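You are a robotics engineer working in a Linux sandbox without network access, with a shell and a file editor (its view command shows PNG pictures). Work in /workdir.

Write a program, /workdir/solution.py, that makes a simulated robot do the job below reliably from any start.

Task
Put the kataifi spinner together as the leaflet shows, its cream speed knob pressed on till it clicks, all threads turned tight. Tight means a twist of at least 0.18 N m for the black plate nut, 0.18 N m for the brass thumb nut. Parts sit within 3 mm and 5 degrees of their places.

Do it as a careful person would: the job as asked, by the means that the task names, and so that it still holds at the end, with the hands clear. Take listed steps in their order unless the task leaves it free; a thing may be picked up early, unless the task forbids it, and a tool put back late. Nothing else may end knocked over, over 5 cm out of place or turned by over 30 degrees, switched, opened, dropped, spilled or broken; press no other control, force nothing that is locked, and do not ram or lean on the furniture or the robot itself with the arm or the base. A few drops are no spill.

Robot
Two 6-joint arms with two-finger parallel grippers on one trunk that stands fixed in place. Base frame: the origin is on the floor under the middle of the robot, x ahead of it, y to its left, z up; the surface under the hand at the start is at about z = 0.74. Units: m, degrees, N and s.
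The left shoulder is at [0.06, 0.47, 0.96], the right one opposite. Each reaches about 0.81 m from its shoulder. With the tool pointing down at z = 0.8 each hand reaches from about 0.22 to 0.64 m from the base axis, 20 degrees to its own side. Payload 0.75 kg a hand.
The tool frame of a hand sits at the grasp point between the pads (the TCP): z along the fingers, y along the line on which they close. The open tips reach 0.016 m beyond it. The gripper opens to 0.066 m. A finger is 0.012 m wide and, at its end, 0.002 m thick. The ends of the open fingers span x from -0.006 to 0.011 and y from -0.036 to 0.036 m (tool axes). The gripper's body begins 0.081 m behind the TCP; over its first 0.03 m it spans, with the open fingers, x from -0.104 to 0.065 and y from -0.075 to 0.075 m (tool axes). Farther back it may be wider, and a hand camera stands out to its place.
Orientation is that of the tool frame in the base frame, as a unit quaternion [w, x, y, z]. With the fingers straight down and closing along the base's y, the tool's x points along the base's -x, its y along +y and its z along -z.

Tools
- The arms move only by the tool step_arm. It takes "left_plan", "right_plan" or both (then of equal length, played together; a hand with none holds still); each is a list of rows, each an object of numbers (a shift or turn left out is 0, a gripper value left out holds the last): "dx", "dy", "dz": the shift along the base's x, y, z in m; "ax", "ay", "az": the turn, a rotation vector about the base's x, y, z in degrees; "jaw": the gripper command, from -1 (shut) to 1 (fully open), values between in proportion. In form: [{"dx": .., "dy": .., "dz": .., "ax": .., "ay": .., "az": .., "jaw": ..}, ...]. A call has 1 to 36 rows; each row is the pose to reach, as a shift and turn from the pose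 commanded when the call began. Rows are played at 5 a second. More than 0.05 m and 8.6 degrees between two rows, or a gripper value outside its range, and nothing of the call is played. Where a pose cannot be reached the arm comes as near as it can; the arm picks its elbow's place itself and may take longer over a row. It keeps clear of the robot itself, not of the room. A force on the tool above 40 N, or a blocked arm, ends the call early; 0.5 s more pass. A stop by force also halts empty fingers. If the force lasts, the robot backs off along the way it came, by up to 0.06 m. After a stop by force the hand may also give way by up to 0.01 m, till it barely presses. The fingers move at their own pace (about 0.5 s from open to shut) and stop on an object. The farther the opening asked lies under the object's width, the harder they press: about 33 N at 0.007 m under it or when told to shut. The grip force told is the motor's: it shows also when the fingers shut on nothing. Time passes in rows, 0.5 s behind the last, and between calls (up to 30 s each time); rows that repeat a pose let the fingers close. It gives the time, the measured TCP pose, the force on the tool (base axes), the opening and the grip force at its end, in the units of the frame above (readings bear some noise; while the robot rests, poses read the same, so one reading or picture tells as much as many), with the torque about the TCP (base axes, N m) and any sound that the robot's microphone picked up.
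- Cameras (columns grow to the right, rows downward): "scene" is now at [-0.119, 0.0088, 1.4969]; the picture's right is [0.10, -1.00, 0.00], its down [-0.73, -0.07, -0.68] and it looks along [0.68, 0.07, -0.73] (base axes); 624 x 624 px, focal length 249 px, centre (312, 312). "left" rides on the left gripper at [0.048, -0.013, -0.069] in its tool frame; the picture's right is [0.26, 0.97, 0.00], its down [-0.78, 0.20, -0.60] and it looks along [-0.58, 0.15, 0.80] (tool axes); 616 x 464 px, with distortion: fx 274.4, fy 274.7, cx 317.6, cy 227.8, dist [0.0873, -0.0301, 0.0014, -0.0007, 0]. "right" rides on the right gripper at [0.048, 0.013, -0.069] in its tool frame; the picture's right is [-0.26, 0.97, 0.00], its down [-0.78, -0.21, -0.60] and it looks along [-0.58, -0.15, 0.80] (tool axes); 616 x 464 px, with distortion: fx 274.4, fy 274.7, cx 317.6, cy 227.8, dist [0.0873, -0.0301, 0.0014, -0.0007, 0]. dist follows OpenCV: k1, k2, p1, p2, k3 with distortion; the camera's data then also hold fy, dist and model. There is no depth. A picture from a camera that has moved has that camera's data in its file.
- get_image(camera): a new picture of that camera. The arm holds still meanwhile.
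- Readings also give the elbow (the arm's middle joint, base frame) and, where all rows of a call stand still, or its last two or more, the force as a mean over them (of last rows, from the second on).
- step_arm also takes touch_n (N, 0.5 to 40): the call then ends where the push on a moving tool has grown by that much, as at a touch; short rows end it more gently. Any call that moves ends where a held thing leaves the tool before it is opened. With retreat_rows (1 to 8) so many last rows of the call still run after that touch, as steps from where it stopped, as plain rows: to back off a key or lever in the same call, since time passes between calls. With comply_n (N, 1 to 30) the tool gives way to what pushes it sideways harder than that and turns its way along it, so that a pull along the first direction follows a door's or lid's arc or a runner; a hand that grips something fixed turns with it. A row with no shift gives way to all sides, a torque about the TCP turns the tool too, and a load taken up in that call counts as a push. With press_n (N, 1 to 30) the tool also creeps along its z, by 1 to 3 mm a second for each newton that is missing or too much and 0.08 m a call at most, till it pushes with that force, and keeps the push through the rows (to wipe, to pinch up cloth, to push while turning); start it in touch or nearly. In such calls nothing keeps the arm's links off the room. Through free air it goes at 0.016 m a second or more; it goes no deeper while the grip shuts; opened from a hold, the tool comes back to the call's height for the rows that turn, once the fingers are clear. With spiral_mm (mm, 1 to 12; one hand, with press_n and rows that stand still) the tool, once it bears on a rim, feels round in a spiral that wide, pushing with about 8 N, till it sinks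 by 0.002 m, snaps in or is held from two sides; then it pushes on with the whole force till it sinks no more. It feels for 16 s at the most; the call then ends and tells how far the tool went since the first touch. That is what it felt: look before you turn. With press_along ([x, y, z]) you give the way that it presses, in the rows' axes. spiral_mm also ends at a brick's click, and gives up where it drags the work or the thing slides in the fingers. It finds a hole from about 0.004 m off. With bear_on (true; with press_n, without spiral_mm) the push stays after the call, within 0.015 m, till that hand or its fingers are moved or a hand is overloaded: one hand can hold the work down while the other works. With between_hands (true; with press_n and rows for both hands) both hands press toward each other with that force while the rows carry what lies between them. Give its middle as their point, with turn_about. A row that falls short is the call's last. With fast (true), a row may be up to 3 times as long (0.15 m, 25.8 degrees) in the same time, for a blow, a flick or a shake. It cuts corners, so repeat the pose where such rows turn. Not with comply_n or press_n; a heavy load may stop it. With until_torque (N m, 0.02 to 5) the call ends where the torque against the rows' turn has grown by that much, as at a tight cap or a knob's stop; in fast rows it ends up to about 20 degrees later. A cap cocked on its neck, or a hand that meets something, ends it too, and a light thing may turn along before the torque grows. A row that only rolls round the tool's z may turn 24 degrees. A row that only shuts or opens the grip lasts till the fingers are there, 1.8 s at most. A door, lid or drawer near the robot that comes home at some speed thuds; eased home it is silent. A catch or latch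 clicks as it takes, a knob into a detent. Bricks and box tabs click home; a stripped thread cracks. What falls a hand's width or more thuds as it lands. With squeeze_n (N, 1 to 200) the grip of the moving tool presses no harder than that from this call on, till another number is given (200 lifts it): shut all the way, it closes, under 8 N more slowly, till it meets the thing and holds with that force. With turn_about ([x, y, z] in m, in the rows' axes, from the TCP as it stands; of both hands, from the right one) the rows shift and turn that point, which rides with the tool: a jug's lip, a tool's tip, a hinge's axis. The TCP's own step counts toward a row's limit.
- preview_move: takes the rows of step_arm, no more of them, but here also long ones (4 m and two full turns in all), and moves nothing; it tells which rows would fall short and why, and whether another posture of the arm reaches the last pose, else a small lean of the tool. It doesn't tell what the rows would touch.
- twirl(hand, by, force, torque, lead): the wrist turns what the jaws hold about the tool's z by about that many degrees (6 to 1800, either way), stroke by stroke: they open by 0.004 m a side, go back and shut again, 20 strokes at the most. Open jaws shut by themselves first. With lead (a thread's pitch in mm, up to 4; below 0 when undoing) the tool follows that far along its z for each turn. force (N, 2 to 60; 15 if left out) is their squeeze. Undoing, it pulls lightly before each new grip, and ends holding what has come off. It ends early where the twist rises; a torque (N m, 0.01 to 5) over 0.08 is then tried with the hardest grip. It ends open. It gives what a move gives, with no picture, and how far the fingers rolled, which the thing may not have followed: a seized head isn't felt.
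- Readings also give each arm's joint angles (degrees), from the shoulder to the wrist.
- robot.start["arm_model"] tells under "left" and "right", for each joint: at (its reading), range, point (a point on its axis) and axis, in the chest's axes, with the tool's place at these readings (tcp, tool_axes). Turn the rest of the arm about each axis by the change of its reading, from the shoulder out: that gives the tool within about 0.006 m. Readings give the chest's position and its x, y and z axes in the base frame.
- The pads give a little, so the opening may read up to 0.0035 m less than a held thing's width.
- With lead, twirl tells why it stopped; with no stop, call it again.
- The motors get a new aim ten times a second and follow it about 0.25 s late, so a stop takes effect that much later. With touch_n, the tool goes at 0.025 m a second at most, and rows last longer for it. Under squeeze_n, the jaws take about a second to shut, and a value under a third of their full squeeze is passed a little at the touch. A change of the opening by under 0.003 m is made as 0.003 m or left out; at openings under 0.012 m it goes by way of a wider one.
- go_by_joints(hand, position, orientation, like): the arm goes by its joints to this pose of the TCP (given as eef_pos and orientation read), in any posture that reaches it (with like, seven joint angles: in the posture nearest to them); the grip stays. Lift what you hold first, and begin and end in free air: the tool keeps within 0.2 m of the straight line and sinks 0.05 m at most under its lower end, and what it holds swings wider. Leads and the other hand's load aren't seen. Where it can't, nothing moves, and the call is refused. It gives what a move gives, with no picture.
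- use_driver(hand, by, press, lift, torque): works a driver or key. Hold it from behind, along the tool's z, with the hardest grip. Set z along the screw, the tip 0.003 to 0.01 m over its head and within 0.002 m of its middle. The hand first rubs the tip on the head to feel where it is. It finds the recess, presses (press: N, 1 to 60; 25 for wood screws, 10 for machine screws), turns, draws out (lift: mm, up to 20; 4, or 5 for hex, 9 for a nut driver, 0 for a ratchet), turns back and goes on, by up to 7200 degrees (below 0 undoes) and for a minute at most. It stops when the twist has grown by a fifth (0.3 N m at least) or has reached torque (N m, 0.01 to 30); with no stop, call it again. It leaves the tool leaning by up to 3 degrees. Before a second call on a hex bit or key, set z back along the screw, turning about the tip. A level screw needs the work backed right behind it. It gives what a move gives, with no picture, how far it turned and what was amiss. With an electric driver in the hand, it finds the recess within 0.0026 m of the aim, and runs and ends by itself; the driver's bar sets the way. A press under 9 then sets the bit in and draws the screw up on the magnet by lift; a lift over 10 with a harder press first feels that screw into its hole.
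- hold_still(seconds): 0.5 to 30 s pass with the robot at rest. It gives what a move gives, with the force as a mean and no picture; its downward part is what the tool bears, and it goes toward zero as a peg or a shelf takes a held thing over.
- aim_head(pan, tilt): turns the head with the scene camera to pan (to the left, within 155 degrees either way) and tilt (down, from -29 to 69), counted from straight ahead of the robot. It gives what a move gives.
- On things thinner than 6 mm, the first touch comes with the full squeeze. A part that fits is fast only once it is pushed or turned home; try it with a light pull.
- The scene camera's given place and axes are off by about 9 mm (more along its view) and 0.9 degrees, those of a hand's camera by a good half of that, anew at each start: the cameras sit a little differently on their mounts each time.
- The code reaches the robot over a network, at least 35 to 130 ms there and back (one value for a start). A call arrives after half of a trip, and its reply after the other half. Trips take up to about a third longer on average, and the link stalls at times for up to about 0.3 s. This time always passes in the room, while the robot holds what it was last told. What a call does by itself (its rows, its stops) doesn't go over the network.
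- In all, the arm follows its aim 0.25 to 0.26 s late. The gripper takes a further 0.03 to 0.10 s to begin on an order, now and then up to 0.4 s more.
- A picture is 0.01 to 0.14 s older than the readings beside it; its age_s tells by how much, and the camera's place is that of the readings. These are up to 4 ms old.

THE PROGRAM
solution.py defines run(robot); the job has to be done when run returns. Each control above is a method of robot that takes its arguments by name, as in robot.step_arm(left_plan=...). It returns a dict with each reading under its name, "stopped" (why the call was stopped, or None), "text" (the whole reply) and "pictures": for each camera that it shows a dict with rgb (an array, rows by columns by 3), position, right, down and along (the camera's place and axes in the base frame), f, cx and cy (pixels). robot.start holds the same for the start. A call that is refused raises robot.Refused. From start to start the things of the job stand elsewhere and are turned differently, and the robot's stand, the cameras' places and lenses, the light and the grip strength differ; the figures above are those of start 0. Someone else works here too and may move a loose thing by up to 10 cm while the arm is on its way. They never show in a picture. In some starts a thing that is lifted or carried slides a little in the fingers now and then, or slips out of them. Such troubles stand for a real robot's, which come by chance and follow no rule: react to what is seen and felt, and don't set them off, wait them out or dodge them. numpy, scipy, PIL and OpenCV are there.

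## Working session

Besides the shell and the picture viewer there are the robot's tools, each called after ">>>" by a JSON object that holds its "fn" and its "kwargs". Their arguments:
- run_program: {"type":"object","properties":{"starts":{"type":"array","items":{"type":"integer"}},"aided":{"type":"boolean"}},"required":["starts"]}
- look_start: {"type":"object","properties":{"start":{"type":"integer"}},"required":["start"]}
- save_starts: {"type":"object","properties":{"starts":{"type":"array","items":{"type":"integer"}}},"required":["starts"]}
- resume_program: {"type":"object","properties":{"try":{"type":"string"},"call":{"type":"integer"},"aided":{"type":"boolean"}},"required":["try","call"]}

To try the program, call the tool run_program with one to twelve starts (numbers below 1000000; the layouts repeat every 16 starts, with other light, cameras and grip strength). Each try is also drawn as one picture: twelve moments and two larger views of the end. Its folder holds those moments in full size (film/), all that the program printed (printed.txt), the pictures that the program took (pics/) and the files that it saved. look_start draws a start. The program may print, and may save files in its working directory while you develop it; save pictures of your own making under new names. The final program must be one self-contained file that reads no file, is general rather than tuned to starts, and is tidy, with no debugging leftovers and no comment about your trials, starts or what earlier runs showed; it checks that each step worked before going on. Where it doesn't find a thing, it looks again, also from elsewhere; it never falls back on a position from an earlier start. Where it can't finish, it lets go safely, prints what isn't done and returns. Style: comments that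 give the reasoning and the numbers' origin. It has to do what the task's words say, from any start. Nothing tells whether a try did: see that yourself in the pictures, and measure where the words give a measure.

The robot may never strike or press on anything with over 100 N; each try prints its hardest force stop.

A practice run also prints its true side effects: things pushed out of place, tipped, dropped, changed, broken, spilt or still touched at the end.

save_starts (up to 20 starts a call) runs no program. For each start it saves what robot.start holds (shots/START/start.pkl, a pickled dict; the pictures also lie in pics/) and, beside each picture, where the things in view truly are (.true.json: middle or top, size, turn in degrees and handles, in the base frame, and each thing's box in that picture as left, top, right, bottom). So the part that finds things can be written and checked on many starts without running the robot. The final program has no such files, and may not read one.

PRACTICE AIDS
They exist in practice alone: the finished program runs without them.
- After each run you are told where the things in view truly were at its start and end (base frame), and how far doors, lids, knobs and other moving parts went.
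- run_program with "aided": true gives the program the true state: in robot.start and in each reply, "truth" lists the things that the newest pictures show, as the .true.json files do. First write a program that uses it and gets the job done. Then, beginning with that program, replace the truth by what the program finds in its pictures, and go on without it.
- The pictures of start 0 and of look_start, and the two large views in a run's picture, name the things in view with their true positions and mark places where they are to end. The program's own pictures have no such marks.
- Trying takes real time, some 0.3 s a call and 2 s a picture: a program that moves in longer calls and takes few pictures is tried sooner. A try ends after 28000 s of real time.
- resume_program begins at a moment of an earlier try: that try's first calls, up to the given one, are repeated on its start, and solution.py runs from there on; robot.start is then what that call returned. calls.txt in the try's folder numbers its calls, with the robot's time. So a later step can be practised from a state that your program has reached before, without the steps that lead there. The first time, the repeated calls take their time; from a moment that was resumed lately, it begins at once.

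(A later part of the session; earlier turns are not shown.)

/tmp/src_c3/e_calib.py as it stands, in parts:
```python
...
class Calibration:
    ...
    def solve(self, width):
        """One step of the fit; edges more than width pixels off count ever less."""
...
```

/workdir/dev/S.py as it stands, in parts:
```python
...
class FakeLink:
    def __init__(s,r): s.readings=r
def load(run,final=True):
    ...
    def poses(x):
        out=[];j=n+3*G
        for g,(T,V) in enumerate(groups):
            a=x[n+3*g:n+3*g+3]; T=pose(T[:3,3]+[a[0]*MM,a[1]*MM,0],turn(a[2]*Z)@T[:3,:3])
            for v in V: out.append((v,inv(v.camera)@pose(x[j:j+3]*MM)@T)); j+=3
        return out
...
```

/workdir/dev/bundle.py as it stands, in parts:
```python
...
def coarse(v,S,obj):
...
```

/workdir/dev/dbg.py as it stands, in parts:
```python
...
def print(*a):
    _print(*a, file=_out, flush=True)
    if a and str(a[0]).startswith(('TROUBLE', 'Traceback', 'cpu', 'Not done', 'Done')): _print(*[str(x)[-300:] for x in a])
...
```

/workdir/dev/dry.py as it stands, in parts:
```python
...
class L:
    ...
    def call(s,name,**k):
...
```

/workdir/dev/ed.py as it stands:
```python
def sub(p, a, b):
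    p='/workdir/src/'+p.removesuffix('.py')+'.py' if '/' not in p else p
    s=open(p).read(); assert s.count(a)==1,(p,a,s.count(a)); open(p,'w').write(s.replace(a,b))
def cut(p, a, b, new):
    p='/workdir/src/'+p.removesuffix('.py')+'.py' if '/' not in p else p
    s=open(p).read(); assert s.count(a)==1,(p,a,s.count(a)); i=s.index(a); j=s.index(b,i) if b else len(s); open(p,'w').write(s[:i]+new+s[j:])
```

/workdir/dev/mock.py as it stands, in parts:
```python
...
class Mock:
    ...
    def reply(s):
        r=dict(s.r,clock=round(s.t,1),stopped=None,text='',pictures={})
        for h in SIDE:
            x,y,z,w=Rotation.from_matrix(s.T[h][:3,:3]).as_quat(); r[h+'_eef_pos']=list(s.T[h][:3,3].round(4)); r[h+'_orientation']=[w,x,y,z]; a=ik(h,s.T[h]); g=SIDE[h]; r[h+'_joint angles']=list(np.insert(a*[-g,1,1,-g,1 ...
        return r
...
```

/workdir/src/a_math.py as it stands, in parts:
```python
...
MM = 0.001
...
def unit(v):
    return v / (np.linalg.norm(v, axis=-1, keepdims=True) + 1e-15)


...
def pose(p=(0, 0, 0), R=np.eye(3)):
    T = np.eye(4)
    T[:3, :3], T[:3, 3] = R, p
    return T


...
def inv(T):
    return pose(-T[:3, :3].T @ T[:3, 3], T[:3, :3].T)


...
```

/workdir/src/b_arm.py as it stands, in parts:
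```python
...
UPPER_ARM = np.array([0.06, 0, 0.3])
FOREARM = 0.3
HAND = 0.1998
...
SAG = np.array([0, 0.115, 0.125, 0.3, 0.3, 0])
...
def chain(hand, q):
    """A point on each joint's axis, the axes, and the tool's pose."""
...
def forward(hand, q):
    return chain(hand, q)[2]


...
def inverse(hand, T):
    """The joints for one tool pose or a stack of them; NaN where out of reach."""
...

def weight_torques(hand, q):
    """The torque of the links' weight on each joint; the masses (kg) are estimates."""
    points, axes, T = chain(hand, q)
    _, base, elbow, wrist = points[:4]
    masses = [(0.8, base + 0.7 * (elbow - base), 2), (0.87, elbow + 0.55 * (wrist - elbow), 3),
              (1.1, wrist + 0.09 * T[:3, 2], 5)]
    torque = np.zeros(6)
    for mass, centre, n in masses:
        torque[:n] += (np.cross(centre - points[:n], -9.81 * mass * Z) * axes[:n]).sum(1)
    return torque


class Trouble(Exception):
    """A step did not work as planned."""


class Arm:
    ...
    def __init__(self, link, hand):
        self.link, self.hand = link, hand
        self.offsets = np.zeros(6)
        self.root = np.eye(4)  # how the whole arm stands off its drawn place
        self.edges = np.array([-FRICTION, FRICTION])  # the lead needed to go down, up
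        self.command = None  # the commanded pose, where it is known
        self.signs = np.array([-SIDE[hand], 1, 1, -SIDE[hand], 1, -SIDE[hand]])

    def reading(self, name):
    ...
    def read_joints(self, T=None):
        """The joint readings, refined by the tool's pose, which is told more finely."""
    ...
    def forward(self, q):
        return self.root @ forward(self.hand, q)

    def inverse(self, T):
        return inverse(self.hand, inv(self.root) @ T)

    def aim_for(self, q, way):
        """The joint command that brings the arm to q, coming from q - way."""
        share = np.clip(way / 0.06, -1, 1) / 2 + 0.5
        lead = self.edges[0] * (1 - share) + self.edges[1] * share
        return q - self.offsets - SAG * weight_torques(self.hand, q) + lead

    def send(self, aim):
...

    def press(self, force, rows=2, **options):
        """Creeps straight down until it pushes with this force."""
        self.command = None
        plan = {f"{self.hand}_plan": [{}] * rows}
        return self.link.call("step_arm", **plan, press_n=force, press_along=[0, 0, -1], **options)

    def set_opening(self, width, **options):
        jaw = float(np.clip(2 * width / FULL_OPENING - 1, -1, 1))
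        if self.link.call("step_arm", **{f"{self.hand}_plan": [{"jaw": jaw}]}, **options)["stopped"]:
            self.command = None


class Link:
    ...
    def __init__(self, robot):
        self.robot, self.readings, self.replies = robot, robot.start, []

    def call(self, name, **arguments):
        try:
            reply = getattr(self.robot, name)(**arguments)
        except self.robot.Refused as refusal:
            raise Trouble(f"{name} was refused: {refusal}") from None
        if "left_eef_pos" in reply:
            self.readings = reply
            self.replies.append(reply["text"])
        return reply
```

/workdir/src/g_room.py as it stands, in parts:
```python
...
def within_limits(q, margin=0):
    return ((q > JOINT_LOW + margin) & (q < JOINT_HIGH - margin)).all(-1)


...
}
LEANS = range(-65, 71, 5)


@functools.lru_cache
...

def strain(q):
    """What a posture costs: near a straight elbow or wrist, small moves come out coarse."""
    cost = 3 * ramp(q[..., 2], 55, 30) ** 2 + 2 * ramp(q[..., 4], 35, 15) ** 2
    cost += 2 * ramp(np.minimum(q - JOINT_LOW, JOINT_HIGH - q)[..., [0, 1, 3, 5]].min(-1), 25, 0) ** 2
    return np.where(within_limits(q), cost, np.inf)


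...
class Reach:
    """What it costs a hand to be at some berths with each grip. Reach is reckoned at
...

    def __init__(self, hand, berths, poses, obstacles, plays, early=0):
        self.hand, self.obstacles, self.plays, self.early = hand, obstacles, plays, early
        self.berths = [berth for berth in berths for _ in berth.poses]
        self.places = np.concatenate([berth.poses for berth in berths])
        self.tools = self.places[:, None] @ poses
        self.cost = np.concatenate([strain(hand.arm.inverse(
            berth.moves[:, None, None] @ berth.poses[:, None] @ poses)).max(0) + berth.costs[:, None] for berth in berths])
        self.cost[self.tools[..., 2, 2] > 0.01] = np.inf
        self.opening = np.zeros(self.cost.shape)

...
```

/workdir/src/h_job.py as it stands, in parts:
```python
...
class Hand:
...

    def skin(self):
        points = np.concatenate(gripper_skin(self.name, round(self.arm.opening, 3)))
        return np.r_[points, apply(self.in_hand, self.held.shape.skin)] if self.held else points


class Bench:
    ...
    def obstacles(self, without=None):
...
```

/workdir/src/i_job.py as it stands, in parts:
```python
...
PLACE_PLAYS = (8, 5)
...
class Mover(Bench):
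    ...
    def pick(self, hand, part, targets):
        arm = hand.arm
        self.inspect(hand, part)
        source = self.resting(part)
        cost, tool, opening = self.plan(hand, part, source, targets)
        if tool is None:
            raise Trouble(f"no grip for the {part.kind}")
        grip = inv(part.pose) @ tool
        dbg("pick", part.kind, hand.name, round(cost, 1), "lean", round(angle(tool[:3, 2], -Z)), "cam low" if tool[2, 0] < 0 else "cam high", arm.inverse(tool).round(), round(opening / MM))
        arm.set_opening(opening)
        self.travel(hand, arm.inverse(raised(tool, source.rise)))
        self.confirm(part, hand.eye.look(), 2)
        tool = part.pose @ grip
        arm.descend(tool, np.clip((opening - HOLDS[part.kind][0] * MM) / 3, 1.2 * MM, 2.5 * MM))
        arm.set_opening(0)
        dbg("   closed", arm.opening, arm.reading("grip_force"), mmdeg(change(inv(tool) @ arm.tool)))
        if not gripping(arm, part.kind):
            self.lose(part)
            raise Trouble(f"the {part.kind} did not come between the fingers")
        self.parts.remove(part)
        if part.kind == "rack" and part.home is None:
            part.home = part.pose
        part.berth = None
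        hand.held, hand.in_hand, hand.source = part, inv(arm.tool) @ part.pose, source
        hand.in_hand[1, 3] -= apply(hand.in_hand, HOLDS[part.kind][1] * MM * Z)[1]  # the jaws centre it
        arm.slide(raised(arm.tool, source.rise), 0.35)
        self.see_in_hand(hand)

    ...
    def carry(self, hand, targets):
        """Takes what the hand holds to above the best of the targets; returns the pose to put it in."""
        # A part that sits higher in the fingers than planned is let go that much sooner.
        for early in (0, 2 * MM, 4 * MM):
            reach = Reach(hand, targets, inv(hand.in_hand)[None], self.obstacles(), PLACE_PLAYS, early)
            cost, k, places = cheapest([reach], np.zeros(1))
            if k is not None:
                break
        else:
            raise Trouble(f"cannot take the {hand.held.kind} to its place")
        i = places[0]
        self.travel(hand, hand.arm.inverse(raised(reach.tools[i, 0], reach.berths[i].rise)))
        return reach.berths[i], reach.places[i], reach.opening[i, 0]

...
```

```bash
cd /workdir; ls runs | tail -22; cat dev/ed.py dev/S.py dev/t3.py dev/t2.py dev/t7.py dev/t8.py; ls /tmp/*.py
```

```text
012_start28
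012_start29
012_start31
013_start20
013_start28
014_start0
014_start3
014_start5
015_start0
016_start0
017_start0
018_start0
019_start0
020_start0
021_start0
021_start10
021_start2
022_start0
022_start12
022_start5
022_start7
023_start0
def sub(p, a, b):
    p='/workdir/src/'+p.removesuffix('.py')+'.py' if '/' not in p else p
    s=open(p).read(); assert s.count(a)==1,(p,a,s.count(a)); open(p,'w').write(s.replace(a,b))
def cut(p, a, b, new):
    p='/workdir/src/'+p.removesuffix('.py')+'.py' if '/' not in p else p
    s=open(p).read(); assert s.count(a)==1,(p,a,s.count(a)); i=s.index(a); j=s.index(b,i) if b else len(s); open(p,'w').write(s[:i]+new+s[j:])
import glob,pickle,json,sys,time
for _f in sorted(glob.glob('/workdir/src/[a-z]_*.py')): exec(compile(open(_f).read(),_f,'exec'))
QUIET=False
def dbg(*a,**k):
    if a and not QUIET: print(*a)
def mmdeg(x): return (np.asarray(x)*[1000,1000,1000,57.3,57.3,57.3]).round(1)
from scipy.optimize import least_squares
BASE=SHAPES['base']
from sheet import sheet,plot
np.set_printoptions(suppress=True,linewidth=170,precision=2)
def draw(im,view,shape,T,col=(255,0,255),k=1,hiding=(),origin=(0,0)):
    P,_,_,sh,_=shape.outline(inv(T)[:3,3]); U=apply(T,P); U=U[sh&(U[:,2]>.015)&(norm(U[:,:2])<1.5*U[:,2])]
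    U=U[~crosses(np.zeros(3),U,placed(shape.solids,T)+list(hiding),.8*MM)]
    dots(im,view.pixels(U),col,k,origin)
def dots(im,px,col=(255,0,255),k=1,origin=(0,0)):
    for p in px:
        if np.abs(p).max()<3000: cv2.circle(im,tuple((((p-origin+.5)*k-.5)*16).astype(int).tolist()),int(12*max(1,k*.4)),col,-1,cv2.LINE_AA,4)
def bright(view,g=.8): return (255*(view.image.clip(0,255)/255)**g).astype(np.uint8)
class FakeLink:
    def __init__(s,r): s.readings=r
def load(run,final=True):
    L=pickle.load(open(f'/workdir/runs/{run}/log.pkl','rb'))
    import os
    if os.path.exists(f'/workdir/runs/{run}/cal.pkl'):
        c=pickle.load(open(f'/workdir/runs/{run}/cal.pkl','rb')); L['base']=c.pop('base'); L['arms']=c
    def view(i):
        d=L['views'][i]; rgb=cv2.imdecode(np.frombuffer(d['png'],np.uint8),1); v=View(dict(d['meta'],rgb=rgb)); off,root,M=L['arms'][d['hand']]
        v.hand=d['hand']; v.opening=d['opening']; v.read=d['read']; v.tool=root@forward(v.hand,d['read']+off); v.mount=M; v.camera=v.tool@M; v.index=i
        v.block([(N,e+MM) for N,e in placed(finger_solids(v.opening),inv(M))]); return v
    L['wood']=dict(L.get('woods',{}))
    def view2(i):
        v=view(i)
        if v.hand not in L['wood']: L['wood'][v.hand]=wood_of([view(j) for j in range(4,min(20,len(L['views']))) if L['views'][j]['hand']==v.hand],L['base'])
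        v.wood=L['wood'][v.hand]; return v
    L['view']=view2; return L
SURVEYS=sorted(p.split('/')[-1] for p in glob.glob('/workdir/runs/01[12]_*'))
KIND={'spinner base':'base','black drive hub':'hub','copper hot plate':'plate','spacer sleeve':'sleeve','brass nozzle':'nozzle','nozzle bar':'bar','white batter hopper':'hopper','hopper lid':'lid','black plate nut':'plate nut','brass thumb nut':'thumb nut','cream speed knob':'knob'}
def truths(L,upto=None):
    """things seen in any call, with 'T': rough pose of the foot in my calibrated frame"""
    seen=[]
    for t in [L['truth0']]+[c[2].get('truth') for c in L['calls'][:upto]]:
        for o in (t if isinstance(t,list) else []):
            if 'centre' in o and not any(s['name']==o['name'] and norm(np.subtract(s['centre'],o['centre']))<.004 for s in seen): seen.append(dict(o))
    b=[o for o in seen if o['name']=='spinner base'][0]; yb=b['yaw']
    if abs(wrap(yb-yaw_of(L['base'])))>90: yb+=180
    M=L['base']@inv(flat(*b['centre'][:2],TABLE,yb))
    for o in seen: o['kind']=KIND.get(o['name'],o['name']); o['T']=M@flat(*o['centre'][:2],o['foot_top_z'][0],o['yaw']); o['p']=apply(M,o['centre'])
    return seen
def crop(v,p,half=.035,n=96):
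    c=v.pixels(apply(inv(v.camera),p)); r=half*v.K[0,0]/apply(inv(v.camera),p)[2]
    g=np.linspace(-r,r,n); return v.sample(v.image,np.stack(np.meshgrid(c[0]+g,c[1]+g),-1)).clip(0,255).astype(np.uint8)
def best_view(V,p):
    def s(v):
        U=apply(inv(v.camera),p); px=v.pixels(U[None])
        ok=U[2]>.02 and v.free(px+np.array([[0,0],[25,0],[-25,0],[0,25],[0,-25]])).all()
        return norm(U)+(0 if ok else 9)
    return min(V,key=s)
def wood_of(V,base):
    cs=[]
    for v in V:
        px=v.grid(8).reshape(-1,2); d=v.rays(px)@v.camera[:3,:3].T; P=v.camera[:3,3]+d*((TABLE-v.camera[2,3])/np.minimum(d[:,2],-1e-3))[:,None]
        b=P-base[:3,3]; ok=v.free(px)&(b[:,0]>-.26)&(b[:,0]<.15)&(np.abs(b[:,1])<.5)
        c=np.stack(chroma(v.sample(v.image,px[ok])),-1); cs.append(c[(c[:,0]>-.05)&(c[:,1]<-.12)])
    return np.median(np.concatenate(cs),0)

def param_fit(build,p0,groups,iters=(8,5,3,2,2),vs=.5,free_rot=False):
    """groups: list of (pose guess, [views]); each group has x,y,yaw; each view a shift with prior vs mm"""
    p=np.array(p0,float); n=len(p); G=len(groups); nv=sum(len(g[1]) for g in groups); x=np.r_[p,np.zeros(3*G+3*nv)]
    def poses(x):
        out=[];j=n+3*G
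        for g,(T,V) in enumerate(groups):
            a=x[n+3*g:n+3*g+3]; T=pose(T[:3,3]+[a[0]*MM,a[1]*MM,0],turn(a[2]*Z)@T[:3,:3])
            for v in V: out.append((v,inv(v.camera)@pose(x[j:j+3]*MM)@T)); j+=3
        return out
    for reach in iters:
        sh=build(*x[:n]); F=[v.find_edges(sh,T,reach) for v,T in poses(x)]; ne=len(sh.edges)
        def res(y):
            sh=build(*y[:n]); assert len(sh.edges)==ne
            r=[Fit.misses(sh,v,T,*f)[0]*np.sqrt(f[2])/.4 for (v,T),f in zip(poses(y),F)]
            return np.concatenate(r+[y[n+3*G:]/vs*2,y[n:n+3*G]/20,(y[:n]-p)/2])
        s=least_squares(res,x,loss='cauchy',f_scale=max(1,reach/2),diff_step=None,max_nfev=25); x=s.x
    cov=np.linalg.inv(s.jac.T@s.jac); print('params',x[:n].round(2),'+-',np.sqrt(np.diag(cov))[:n].round(2),'med res px',(np.median(np.abs(s.fun))*.4).round(2))
    return build(*x[:n]),poses(x)
def overlay(v,shape,T,half,n=200,centre=None):
    p=apply(T,shape.skin.mean(0) if centre is None else centre); c=v.pixels(p); r=half*v.K[0,0]/p[2]; g=np.linspace(-r,r,n)
    im=v.sample(bright(v),np.stack(np.meshgrid(c[0]+g,c[1]+g),-1),cv2.INTER_CUBIC).copy()
    i,planes,w=v.find_edges(shape,T,2); px=v.pixels(apply(T,shape.outline(inv(T)[:3,3])[0][i])); px=(px-c+r)/(2*r)*(n-1)
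    dots(im,px[w>0],(255,0,255)); dots(im,px[w==0],(0,255,255)); return im

def replay(run,st=None):
    """eyes with fresh arms + raw views of a survey run"""
    L=load(run); eyes={}
    for h in SIDE:
        e=Eye(Arm(None,h)); eyes[h]=e
    def mk(i):
        d=L['views'][i]; e=eyes[d['hand']]; v=View(dict(d['meta'],rgb=cv2.imdecode(np.frombuffer(d['png'],np.uint8),1))); v.eye,v.read,v.opening,v.hand,v.index=e,d['read'],d['opening'],d['hand'],i
        e.locate(v); v.block([(N,x+MM) for N,x in placed(finger_solids(v.opening),inv(e.mount))]); return v
    F=[mk(i) for i in range(4)]
    for h,e in eyes.items(): assert e.find_mount([v for v in F if v.hand==h])
    return L,eyes,mk
import S as _S
from S import *
def offline(r):
    L=load(r); job=Job.__new__(Job); job.link=FakeLink(L['calls'][-2][2]); job.hands=[Hand(job.link,n) for n in SIDE]; job.surveyed=True; job.rng=np.random.default_rng(0)
    job.parts=[Part(k,T) for k,T,s in pickle.load(open(f'/workdir/runs/{r}/parts.pkl','rb'))]; job.base=job.parts[0]
    job.lost=[]
    if r in('011_start5','012_start31'): job.base.pose=job.base.pose@spin(180*Z)
    V=[L['view'](i) for i in range(4,len(L['views']))]; job.note_clutter(V); job.find_leaflet(V)
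    return job
if __name__=='__main__':
  _S.QUIET=True
  for r in SURVEYS[int(sys.argv[1])::2]:
    job=offline(r); out=[]; t0=time.time(); rack=job.loose('rack')[0]; home=rack.pose
    for kind,seats,entry in STEPS[:6]+[('rack',0,0)]+STEPS[6:]:
        out.append(' '+kind[:2]+':')
        for n in range(20):
            B=job.open_seats(kind,seats,entry) if seats else [Berth(kind,home,0)]*int(norm((rack.pose-home)[:3,3])>.01)
            if not B or not job.loose(kind): break
            try:
                _,h,part,T=job.choose(job.loose(kind),B)
                c,b,tool=min(((c,b,tool) for b in T for c,tool,o in [job.plan(h,part,job.resting(part),[b])]),key=lambda x:x[0])
                G=inv(part.pose)@tool; out.append(('' if part.kind==kind else '['+part.kind+']')+f'{h.name[0].upper()}{angle(G[:3,2],-Z)*(1 if G[2,0]<0 else -1):.0f}/{c:.0f}'+(',' if b.seat else '>'))
            except Trouble: part,b=job.loose(kind)[0],B[0]; out.append('XX,')
            part.pose=b.pose; part.berth=b
    print(r[9:],''.join(out),f'{time.time()-t0:.0f}s',flush=True)
from S import *
ims=[]
for r in SURVEYS[int(sys.argv[1])::2]:
    L=load(r); t=truths(L); V=[L['view'](i) for i in range(4,min(len(L['views']),21 if r!='011_start0' else 20))]
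    b=L['base'][:2,3]; known=[Part('base',L['base'])]; out=[]; t0=time.time()
    for k in RESTS:
        n=COUNTS.get(k,1); F=find_parts(k,n+1,V,known,b-[.29,.66],b+[.3,.66]); known+=F[:n]
        def err(p):
            e=[norm((o['p']-p.middle)[:2]) for o in t if o['kind']==k]; return min(e)*1000 if e else -1
        out.append(k[:2]+k[-1]+' '+' '.join(('|' if j==n else '')+f'{p.score[0]*p.score[1]*100:.0f}'+(f'!{err(p):.0f}' if err(p)>9 and j<n else '') for j,p in enumerate(F)))
    print(r[9:],'; '.join(out),f'{time.time()-t0:.0f}s',flush=True)
    pickle.dump([(p.kind,p.pose,getattr(p,'score',0)) for p in known],open(f'/workdir/runs/{r}/parts.pkl','wb'))
"""re-run the seat checks of logged runs offline"""
from S import *
import re
for run in sys.argv[1:]:
    L=load(run); txt=open(f'/workdir/runs/{run}/dbg.txt').read(); seen=0
    for m in re.finditer(r'SEAT (\D+) (\d+) (\S+) (\d+) \[(.*?)\] (\S+)',txt):
        kind,i=m[1],int(m[2])
        if kind=='knob':
            seen+=1
            if seen>3: continue
        n=[n for n in L['notes'] if n[0]==i and n[1]==kind][-1]; v=L['view'](i); seat=v.tool@n[2]
        st=[s for s in L['snaps'] if s[0]<=L['views'][i]['call']+L['call0']][-1][2]
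        parts=[Part(p['kind'],p['pose']) for p in st['parts']]; me=min([p for p in parts if p.kind==kind],key=lambda p:norm(p.pose[:3,3]-seat[:3,3]))
        hid=[s for p in parts if p is not me for s in p.solids]; me.pose=seat
        entry={s[0]:(s[2]-s[1][0][2])*MM for s in STEPS}[kind]
        sg,sp=[(me.shape,v,v.camera,hid)],resting_spread(me,[.6,.6,4],1.5)
        fits=[Fit(raised(seat,h),sp,sg,(8,5,3,2)) for h in np.arange(0,entry+.003,.006)]
        f=max(fits,key=lambda f:f.share); g=max(fits,key=lambda f:f.count)
        print(run[-3:],kind,i,'old',m[3],m[4],m[5].split()[2],'new',round(f.share,2),f.count,mmdeg(change(inv(seat)@f.pose))[:5],'bycount',g.count,mmdeg(change(inv(seat)@g.pose))[2],m[6])
from S import *
for run in sys.argv[1:]:
    L=load(run)
    for n in L['notes']:
        i,kind,held,old=n
        if kind not in('hub','plate'): continue
        v=L['view'](i)
        if v.opening>.05 or i>90: continue
        call=L['views'][i]['call']
        st=[s for s in L['snaps'] if s[0]<=call+L['call0']] or L['snaps'][:1]; base=Part('base',st[-1][2]['parts'][0]['pose'])
        carry=carry_over(inv(held)@PADS); spread=carry@spread_of([2,.3,2],[.5,2,.5])@carry.T+spread_of(0,[0,0,4])
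        f=Fit(held,spread,[(SHAPES[kind],v,v.mount,placed(base.solids,inv(v.tool)))],(12,8,5,3,2))
        sd=np.degrees(np.sqrt(np.linalg.inv(f.information+np.linalg.inv(spread))[5,5]))
        t=[c[2]['truth'] for c in L['calls'][:call] if isinstance(c[2].get('truth'),list)][-1]; d={KIND.get(o['name']):o for o in t}
        print(run,kind,i,'lean',round(angle(v.tool[:3,2],-Z)),round(f.share,2),'old yaw %.1f'%wrap(yaw_of(inv(base.pose)@v.tool@old),90),'new %.1f +- %.1f'%(wrap(yaw_of(inv(base.pose)@v.tool@f.pose),90),sd),'true',kind in d and 'base' in d and wrap(d[kind]['yaw']-d['base']['yaw'],90))
/tmp/common.py
/tmp/p.py
/tmp/x.py
```

```bash
cd /workdir; grep -n "knob" -A3 runs/022_start0/dbg.txt | cut -c1-260 | sed -n 1,70p
```

```text
496:choose knob 0.3 ('right', 'knob', 'direct')
497-   confirm 164 (0.85, 23, array([ 0.2, -0.4, -0. , -0. ,  0. , -0. ]))
498:pick knob right 0.3 lean 25 cam low [ 67.  38.  99. -38.  40.  96.] 47
499-   confirm 165 (0.74, 17, array([-0.3,  1.1,  0.4, -0. ,  0. ,  0. ]))
500-   closed 0.0301 33.2 [-0.1 -1.3  1.   0.2  0.1 -0.1]
501-   in hand 166 0.69 11 [-0.3  0.  -0.1  0.   0.3 -0. ]
--
504:== over knob call 1206 t 2263.8 view 168
505-      at [ 0.  -0.  15.1 -0.  -0.   0.1] [-3.2, -3.7, 0.9]
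506-      at [-0.3 -0.3 10.5 -0.2  0.2  0.1] [-0.7, -2.8, 3.4]
507-   >> 1208 2267.6 step_arm the right tool went since the first touch: [0.0001, 0.0, -0.0097] | stopped in row 2 (right hand): it sank and bears again, or is held from two sides; the commanded pose is now the measured one
--
511:== after knob call 1212 t 2271.4 view 169
512-   base 169 1.0 8 [-0.1  0.   0.  -0.  -0.   0. ]
513:   SEAT knob 169 1.0 25 [ 0.2 -0.7  2.  -0.3  0.1 -0.1] T?
514-      press 10 [-2.7 -0.2 -2.2  0.3 -0.1  0. ] [-6.4, -4.5, 17.4]
515-      press 20 [-2.8 -0.2 -1.7  0.3 -0.3 -0.1] [-11.5, -9.5, 22.3]
516-   >> 1228 2288.3 step_arm heard: snap
--
519:   SEAT knob 170 1.0 25 [ 0.  -0.8  0.2 -0.3  0.2 -0. ] T?
520-== trouble call 1234 t 2293.9 view 171
521:TROUBLE the knob has not clicked home
522-   base 171 0.85 13 [-0.4 -0.6 -0.2 -0.   0.  -0. ]
523:   SEAT knob 171 1.0 25 [ 0.1 -0.6  0.2 -0.1  0.1 -0. ] T?
524-      press 10 [-0.2 -0.5 -0.5  0.4 -0.2  0. ] [-6.5, -6.8, 15.7]
525-      press 20 [-0.3 -0.5 -0.3  0.5 -0.4  0.1] [-10.0, -9.3, 22.2]
526-      press 30 [-1.4 -0.3  6.   0.4 -1.3  0.2] [-12.7, -13.6, 25.7]
--
529:   SEAT knob 172 1.0 24 [ 0.2  0.2 -0.   0.4 -0.  -0. ] TRUE(126,-72,52.0) tilt 0 yaw 95 base [0.528, 0.079],-92.0
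530-== trouble call 1257 t 2318.9 view 173
531:TROUBLE the knob has not clicked home
532-   base 173 0.85 13 [-0.  -0.5 -0.1 -0.   0.  -0.1]
533:   SEAT knob 173 1.0 25 [ 0.1 -0.8  0.3 -0.   0.1 -0.1] T?
534-      press 10 [-2.7 -0.5 -1.7  0.3 -0.7 -0.4] [-5.9, -3.6, 16.0]
535-      press 20 [-2.8 -0.5 -1.1  0.4 -1.2 -0.3] [-12.3, -10.7, 23.0]
536-      press 30 [-3.2 -0.4  9.3 -0.2 -2.2 -0.5] [-13.0, -15.3, 22.9]
--
538:   SEAT knob 174 1.0 25 [ 0.2 -0.8  0.4  0.   0.1 -0.1] T?
539-== trouble call 1280 t 2343.5 view 175
540:TROUBLE the knob has not clicked home
541-   base 175 0.89 9 [ 0.1 -0.   0.  -0.  -0.  -0. ]
542:   SEAT knob 175 1.0 25 [ 0.2 -0.9  0.3 -0.   0.  -0.1] T?
543-      press 10 [-0.3  0.  -1.1  0.1 -0.3  0.1] [-5.7, -4.3, 14.7]
544-      press 20 [-0.2  0.1  1.2  0.2 -0.9 -0.2] [-11.0, -10.7, 21.0]
545-   >> 1297 2361.9 step_arm stopped in row 5 (right hand): the force on the tool passed its limit at 41 N (the readings are from after the stop); the commanded pose is now the measured one
--
548:   SEAT knob 176 1.0 23 [ 0.2 -0.1  0.   0.4 -0.1 -0. ] T?
549-== trouble call 1303 t 2368.2 view 177
550:TROUBLE the knob has not clicked home
551-   base 177 0.65 23 [ 0.1  0.5 -0.3 -0.   0.   0.4]
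552:   SEAT knob 177 1.0 23 [ 0.2 -0.4  0.   0.  -0.1 -0. ] TRUE(126,-72,52.0) tilt 0 yaw 94 base [0.528, 0.079],-92.0
553-      press 10 [-0.5 -0.4 -1.2 -0.1 -0.2 -0.3] [-6.6, -6.6, 15.6]
554-      press 20 [-0.7 -0.4 -0.8  0.1 -0.5 -0.4] [-8.5, -7.5, 23.2]
555-      press 30 [-1.2 -0.4  3.2 -0.1 -1.4 -0.4] [-14.4, -14.4, 28.3]
--
557:   SEAT knob 178 1.0 25 [ 0.4 -0.7  0.6 -0.1 -0.1 -0.1] T?
558-== trouble call 1326 t 2392.7 view 179
559:TROUBLE the knob has not clicked home
560-   base 179 0.73 15 [-0.   0.   0.1  0.  -0.   0. ]
561:   SEAT knob 179 1.0 25 [ 0.3 -0.9  0.5 -0.1  0.  -0.1] T?
562-      press 10 [-1.4 -0.6 -1.1  0.1 -0.5  0.2] [-4.6, -1.9, 15.1]
563-      press 20 [-1.4 -0.4 -0.6  0.1 -0.9  0.3] [-10.4, -7.9, 23.0]
564-      press 30 [-1.6 -0.5  6.3 -0.2 -1.8  0.3] [-13.4, -15.1, 25.1]
--
567:   SEAT knob 180 1.0 25 [ 0.3 -1.   0.4 -0.2  0.  -0.1] T?
568-== trouble call 1349 t 2418.1 view 181
569:TROUBLE the knob has not clicked home
570-   base 181 0.89 9 [-0.  0.  0. -0. -0.  0.]
571:   SEAT knob 181 1.0 25 [ 0.1 -0.8  0.2  0.1  0.1 -0.1] T?
572-      press 10 [-0.   0.6 -0.4 -0.2 -0.1  0.2] [-8.1, -9.1, 13.8]
```

```bash
cd /workdir/dev; cat > /tmp/e1.py <<'EOF'
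from ed import *
# ---- arm: payload, true vertical press, sounds
cut('b_arm','def weight_torques(hand, q):','class Trouble','''def weight_torques(hand, q, load):
    """The torques on the joints of the links' weight and of a load; the masses (kg) are estimates."""
    points, axes, T = chain(hand, q)
    _, base, elbow, wrist = points[:4]
    masses = [(0.8, base + 0.7 * (elbow - base), 2), (0.87, elbow + 0.55 * (wrist - elbow), 3),
              (1.1, wrist + 0.09 * T[:3, 2], 5), (load, T[:3, 3], 5)]
    torques = np.zeros((4, 6))
    for torque, (mass, centre, n) in zip(torques, masses):
        torque[:n] = (np.cross(centre - points[:n], -9.81 * mass * Z) * axes[:n]).sum(1)
    return torques[:3].sum(0), torques[3]


def shoulder_torque(q, load):
    """The same sum for the shoulder alone, for many postures at once."""
    pitch, bend, roll, wrist = np.moveaxis(np.radians(q[..., 1:5]), -1, 0)
    upper = UPPER_ARM[2] * np.sin(pitch) + UPPER_ARM[0] * np.cos(pitch)
    fore = np.sin(pitch + bend)
    hand = fore * np.cos(wrist) + np.cos(pitch + bend) * np.sin(wrist) * np.cos(roll)
    return 9.81 * ((2.53 + load) * upper + (1.58 + load) * FOREARM * fore + (0.099 + load * HAND) * hand)


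''')
sub('b_arm','''        self.command = None  # the commanded pose, where it is known
''','''        self.command = None  # the commanded pose, where it is known
        self.load = 0
''')
sub('b_arm','''        return q - self.offsets - SAG * weight_torques(self.hand, q) + lead
''','''        own, carried = (SAG * torque for torque in weight_torques(self.hand, q, self.load))
        lead += 0.45 * np.abs(carried) * (2 * share - 1)  # a load adds to the friction, too
        return q - self.offsets - own - carried + lead
''')
cut('b_arm','    def press(self, force','    def set_opening','''    def downward(self):
        """The direction in the readings' axes in which the tool truly goes straight down."""
        T = forward(self.hand, self.read_joints())
        moved = [self.forward(inverse(self.hand, pose(MM * axis) @ T) + self.offsets) for axis in (X, Y, Z)]
        return unit(np.linalg.solve((np.array(moved) - self.tool)[:, :3, 3].T, -Z)).tolist()

    def press(self, force, way=0, **options):
        """Creeps straight down, by way at least if nothing stops it, until it pushes with this force."""
        self.command = None
        # It creeps about 3 mm in a row's time, and the first rows only take up the joints' friction.
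        plan = {f"{self.hand}_plan": [{}] * min(int(way / 0.003) + 6, 36)}
        return self.link.call("step_arm", **plan, press_n=force, press_along=self.downward(), **options)

''')
sub('b_arm','self.robot, self.readings, self.replies = robot, robot.start, []','self.robot, self.readings, self.heard = robot, robot.start, ""')
sub('b_arm','''            self.replies.append(reply["text"])
''','''            self.heard += "".join(line for line in reply["text"].splitlines() if "heard" in line)
''')
# ---- reach: heft, slack
sub('g_room','''LEANS = range(-65, 71, 5)
''','''LEANS = range(-65, 71, 5)
LOADS = {"plate": 1.2, "bar": 0.65, "rack": 0.5}  # kg, as judged by the arm's sag; the rest is light
''')
sub('g_room','''def strain(q):
    """What a posture costs: near a straight elbow or wrist, small moves come out coarse."""
''','''def strain(q, load=0, slack=0):
    """What a posture costs: near a straight elbow or wrist, small moves come out coarse."""
''')
sub('g_room','''    return np.where(within_limits(q), cost, np.inf)
''','''    cost += 8 * np.maximum(shoulder_torque(q, load) / 2 - 9, 0) ** 2  # it stalls at 20 N m
    return np.where(within_limits(q, -slack), cost, np.inf)
''')
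sub('g_room','''    def __init__(self, hand, berths, poses, obstacles, plays, early=0):
        self.hand, self.obstacles, self.plays, self.early = hand, obstacles, plays, early
''','''    def __init__(self, hand, berths, poses, obstacles, plays, slack=0):
        # With slack, the joints may go that many degrees farther, and a part be let go a little sooner.
        self.hand, self.obstacles, self.plays, self.early = hand, obstacles, plays, slack * MM / 2
''')
sub('g_room','''        self.cost = np.concatenate([strain(hand.arm.inverse(
            berth.moves[:, None, None] @ berth.poses[:, None] @ poses)).max(0) + berth.costs[:, None] for berth in berths])
''','''        self.cost = np.concatenate([
            strain(hand.arm.inverse(berth.moves[:, None, None] @ berth.poses[:, None] @ poses),
                   LOADS.get(berth.kind, 0), slack).max(0) + berth.costs[:, None] for berth in berths])
''')
sub('i_job','''        # A part that sits higher in the fingers than planned is let go that much sooner.
        for early in (0, 2 * MM, 4 * MM):
            reach = Reach(hand, targets, inv(hand.in_hand)[None], self.obstacles(), PLACE_PLAYS, early)
''','''        for slack in (0, 4, 8):  # for a part that sits otherwise in the fingers than planned
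            reach = Reach(hand, targets, inv(hand.in_hand)[None], self.obstacles(), PLACE_PLAYS, slack)
''')
# ---- hand.held sets the load
sub('h_job','''    def skin(self):
        points = np.concatenate(gripper''','''    def hold(self, part):
        self.held, self.arm.load = part, LOADS.get(part.kind, 0) if part else 0

    def skin(self):
        points = np.concatenate(gripper''')
sub('i_job','''        hand.held, hand.in_hand, hand.source = part, inv(arm.tool) @ part.pose, source
''','''        hand.hold(part)
        hand.in_hand, hand.source = inv(arm.tool) @ part.pose, source
''')
EOF
python /tmp/e1.py; grep -n "weight_torques\|replies\|\.held = \|hand.held =" ../src/*.py; cat > /tmp/t.py <<'EOF'
import sys; sys.path.insert(0,'/workdir/dev')
from S import *
q=np.array([20,30,70,25,60,10.]); a,b=weight_torques('left',q,1.2); print(a+b, shoulder_torque(q,1.2))
EOF
python /tmp/t.py; grep -h "heard" ../runs/02*/dbg.txt | sed 's/.*heard/heard/' | cut -c1-80 | sort | uniq -c
```

```text
../src/b_arm.py:68:def weight_torques(hand, q):
../src/b_arm.py:132:        return q - self.offsets - SAG * weight_torques(self.hand, q) + lead
../src/b_arm.py:238:        self.robot, self.readings, self.replies = robot, robot.start, []
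../src/b_arm.py:247:            self.replies.append(reply["text"])
../src/h_job.py:18:        self.held = self.in_hand = self.source = None  # a part, its pose in the tool, its last berth
../src/i_job.py:192:        part.pose, part.berth, hand.held = raised(place, berth.proud), berth, None
../src/i_job.py:227:                hand.held = None
      1 heard: snapTraceback (most recent call last):
  File "/tmp/e1.py", line 1, in <module>
    from ed import *
ModuleNotFoundError: No module named 'ed'
Traceback (most recent call last):
  File "/tmp/t.py", line 3, in <module>
    q=np.array([20,30,70,25,60,10.]); a,b=weight_torques('left',q,1.2); print(a+b, shoulder_torque(q,1.2))
                                          ~~~~~~~~~~~~~~^^^^^^^^^^^^^^
TypeError: weight_torques() takes 2 positional arguments but 3 were given
```

```bash
cd /workdir/dev; export PYTHONPATH=/workdir/dev; python /tmp/e1.py; python /tmp/t.py; python - <<'EOF'
import pickle
L=pickle.load(open('/workdir/runs/022_start0/log.pkl','rb'))
c=[c for c in L['calls'] if 'snap' in c[2]['text']][0]
print(c[2]['text'][:1500]); print([k for k in c[2]])
EOF
```

```text
clock: 2288.3
left_eef_pos: [0.3024, 0.5312, 1.0542]
left_orientation: [0.049, -0.147, 0.988, -0.016]
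left_force: [-0.3, -1.0, -0.5]
left_mean force: [-0.53, -0.29, 0.02]
left_torque: [0.04, -0.05, -0.03]
left_opening: 0.066
left_grip_force: 0.0
left_joint angles: [-16.3, -24.2, 0.0, 115.2, 2.6, 83.7, 0.5]
left_elbow: [-0.006, 0.451, 1.2579]
right_eef_pos: [0.4485, -0.032, 0.8117]
right_orientation: [0.243, -0.153, 0.956, 0.06]
right_force: [-11.3, -12.9, 22.2]
right_mean force: [-10.52, -10.76, 23.02]
right_torque: [-0.75, 0.25, -0.08]
right_opening: 0.0299
right_grip_force: 32.9
right_joint angles: [53.2, 41.8, 0.0, 79.8, -24.8, 35.3, 52.4]
right_elbow: [0.207, -0.2742, 1.1441]
right joints allow a turn about the tool's z of: [120.0, -230.0]
chest position: [-0.0004, -0.0003, 0.9598]
chest axes: [[1.0, 0.0, 0.0006], [0.0, 1.0, 0.0002], [-0.0006, -0.0002, 1.0]]
head pan, tilt: [5.7, 47.0]
heard: snap
['stopped', 'text', 'clock', 'left_eef_pos', 'left_orientation', 'left_force', 'left_mean force', 'left_torque', 'left_opening', 'left_grip_force', 'left_joint angles', 'left_elbow', 'right_eef_pos', 'right_orientation', 'right_force', 'right_mean force', 'right_torque', 'right_opening', 'right_grip_force', 'right_joint angles', 'right_elbow', "right joints allow a turn about the tool's z of", 'chest position', 'chest axes', 'head pan, tilt', 'heard', 'truth']Traceback (most recent call last):
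  File "/tmp/t.py", line 2, in <module>
    from S import *
  File "/workdir/dev/S.py", line 2, in <module>
    for _f in sorted(glob.glob('/workdir/src/[a-z]_*.py')): exec(compile(open(_f).read(),_f,'exec'))
                                                            ~~~~^^^^^^^^^^^^^^^^^^^^^^^^^^^^^^^^^^^^
  File "/workdir/src/a_math.py", line 4, in <module>
    import cv2
ModuleNotFoundError: No module named 'cv2'
```

```bash
cd /workdir/dev; python /tmp/t.py; python - <<'EOF'
import pickle
L=pickle.load(open('/workdir/runs/022_start0/log.pkl','rb'))
print([c[2]['heard'] for c in L['calls'] if 'heard' in c[2]])
EOF
grep -n "weight_torques\|heard\|\.held = \|hand.held =" ../src/*.py; grep -n -B3 -A12 "over sleeve\|over plate call" ../runs/022_start0/dbg.txt | cut -c1-200 | sed -n 1,48p
```

```text
[ 0.   16.63  9.24 -1.2   0.98  0.  ] 16.630715935541684
['snap']
../src/b_arm.py:68:def weight_torques(hand, q, load):
../src/b_arm.py:142:        own, carried = (SAG * torque for torque in weight_torques(self.hand, q, self.load))
../src/b_arm.py:254:    """The robot, with the newest readings and all that the microphone has heard."""
../src/b_arm.py:257:        self.robot, self.readings, self.heard = robot, robot.start, ""
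../src/b_arm.py:266:            self.heard += "".join(line for line in reply["text"].splitlines() if "heard" in line)
../src/h_job.py:18:        self.held = self.in_hand = self.source = None  # a part, its pose in the tool, its last berth
../src/i_job.py:192:        part.pose, part.berth, hand.held = raised(place, berth.proud), berth, None
../src/i_job.py:227:                hand.held = None
28-   in hand 36 0.93 39 [ 0.6 -0.4 -2.1 -0.  -0.9  0.1]
29-   in hand 37 0.88 37 [ 0.2 -0.1 -0.3  0.1  0.1  0.1]
30-   base 37 0.0 0 [0. 0. 0. 0. 0. 0.]
31:== over plate call 145 t 242.2 view 38
32-      at [ 0.   0.6 36.3  0.2 -0.1 -0. ] [7.2, -6.7, -3.3]
33-      at [-0.6  1.  32.4  0.2 -0.1 -0. ] [6.4, -3.7, -2.8]
34-   >> 147 247.4 step_arm the left tool went since the first touch: [-0.0005, 0.0007, -0.0134] | stopped in row 2 (left hand): it sank and bears again, or is held from two sides; the commanded pose 
35-      at [-1.2 -0.2  8.6 -0.3 -0.4  0. ] [7.7, -5.8, 2.3]
36-      at [-1.2 -0.2  8.5 -0.4 -0.4  0. ] [9.8, -7.9, 2.8]
37-   >> 149 251.8 step_arm the left tool went since the first touch: [-0.0002, 0.0002, -0.0067] | stopped in row 2 (left hand): it sank and bears again, or is held from two sides; the commanded pose 
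38-      at [-1.4 -0.3  1.7 -0.9 -0.9 -0. ] [0.8, -0.7, 1.9]
39-      at [-1.4 -0.3  1.7 -0.9 -0.9 -0. ] [3.7, -2.5, 2.4]
40-   >> 151 270.1 step_arm the left tool went since the first touch: [0.0, 0.0, -0.0004]
41-      at [-1.4 -0.6  1.3 -1.2 -1.3  0.6] [-13.3, 14.8, 2.8]
42-   in hand 38 0.54 22 [ 0.4  0.2 -1.   0.2  2.5  0.1]
43-      at [-2.3  0.3  2.2  0.3  0.7  0.5] [-13.3, 14.8, 2.8]
--
111-   in hand 53 0.9 27 [ 0.2 -0.1 -0.1 -0.1 -0.2  0. ]
112-   in hand 54 0.9 27 [ 0.  -0.   0.1 -0.1  0.1  0. ]
113-   base 54 0.42 66 [ 0.2 -0.1  0.1 -0.  -0.  -0.1]
114:== over sleeve call 342 t 620.9 view 55
115-      at [  0.5  -0.  103.7  -0.1  -0.    0.1] [1.5, -0.1, 4.1]
116-      at [ 0.4 -0.4 99.4 -0.1 -0.   0.2] [1.1, -0.4, 3.7]
117-      at [-0.7  0.3 18.6 -0.2  0.2 -0.4] [1.7, -0.3, 2.6]
118-      at [-0.8  0.1 15.6 -0.3  0.2 -0.4] [1.7, -1.0, 4.0]
119-   >> 346 653.9 step_arm the left tool went since the first touch: [0.0013, -0.0006, -0.0006]
120-      at [-0.5 -0.8 -0.6  0.5 -0.5 -0.6] [3.8, 3.4, 9.7]
121-   in hand 55 0.53 16 [ 0.4  0.  -0.8  0.1 -0.6 -0. ]
122-      at [-0.4 -0.8  0.2  0.4  0.1 -0.6] [3.8, 3.4, 9.7]
123-== after sleeve call 350 t 659.0 view 56
124-   base 56 0.62 85 [ 0.4  0.   0.1 -0.1  0.  -0.1]
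125-   SEAT sleeve 56 0.72 33 [-0.  -0.2  0.2  0.   0.2  0. ] TRUE(-140,1,50.0) tilt 0 yaw 22 base [0.529, 0.078],-91.0
126-== after sleeve call 354 t 662.4 view 57
--
132-   in hand 59 0.63 22 [ 0.1 -0.1 -0.1  0.2 -0.2 -0.2]
133-   in hand 60 0.64 23 [-0.2  0.  -0.   0.1  1.4 -0.1]
134-   base 60 0.67 6 [ 0.5  0.2  0.1 -0.  -0.   0.1]
135:== over sleeve call 376 t 693.4 view 61
136-      at [ -0.2  -0.8 102.3  -0.2  -0.    0.1] [3.1, -4.0, 3.1]
137-      at [ 0.4  0.1 99.4 -0.1 -0.1  0.1] [2.0, -2.2, 4.2]
138-      at [ 0.6 -0.2 21.5  0.4 -0.4 -0.4] [1.6, -1.3, 4.5]
139-      at [ 0.6  0.2 20.1  0.7 -0.4 -0.5] [3.6, -2.8, 4.0]
140-   >> 380 726.9 step_arm the left tool went since the first touch: [-0.0019, 0.0017, -0.0008]
141-      at [ 1.8 -0.6 -0.7  2.  -1.3 -1.5] [0.5, -1.7, 9.0]
142-   in hand 61 0.49 17 [ 0.8  0.  -0.3 -0.2  0.   0.2]
143-      at [ 1.3 -1.2 -1.2  2.1 -1.1 -1.5] [0.5, -1.7, 9.0]
144-== after sleeve call 384 t 732.0 view 62
145-   base 62 0.57 44 [-0.7  0.7 -0.   0.   0.  -0.6]
```

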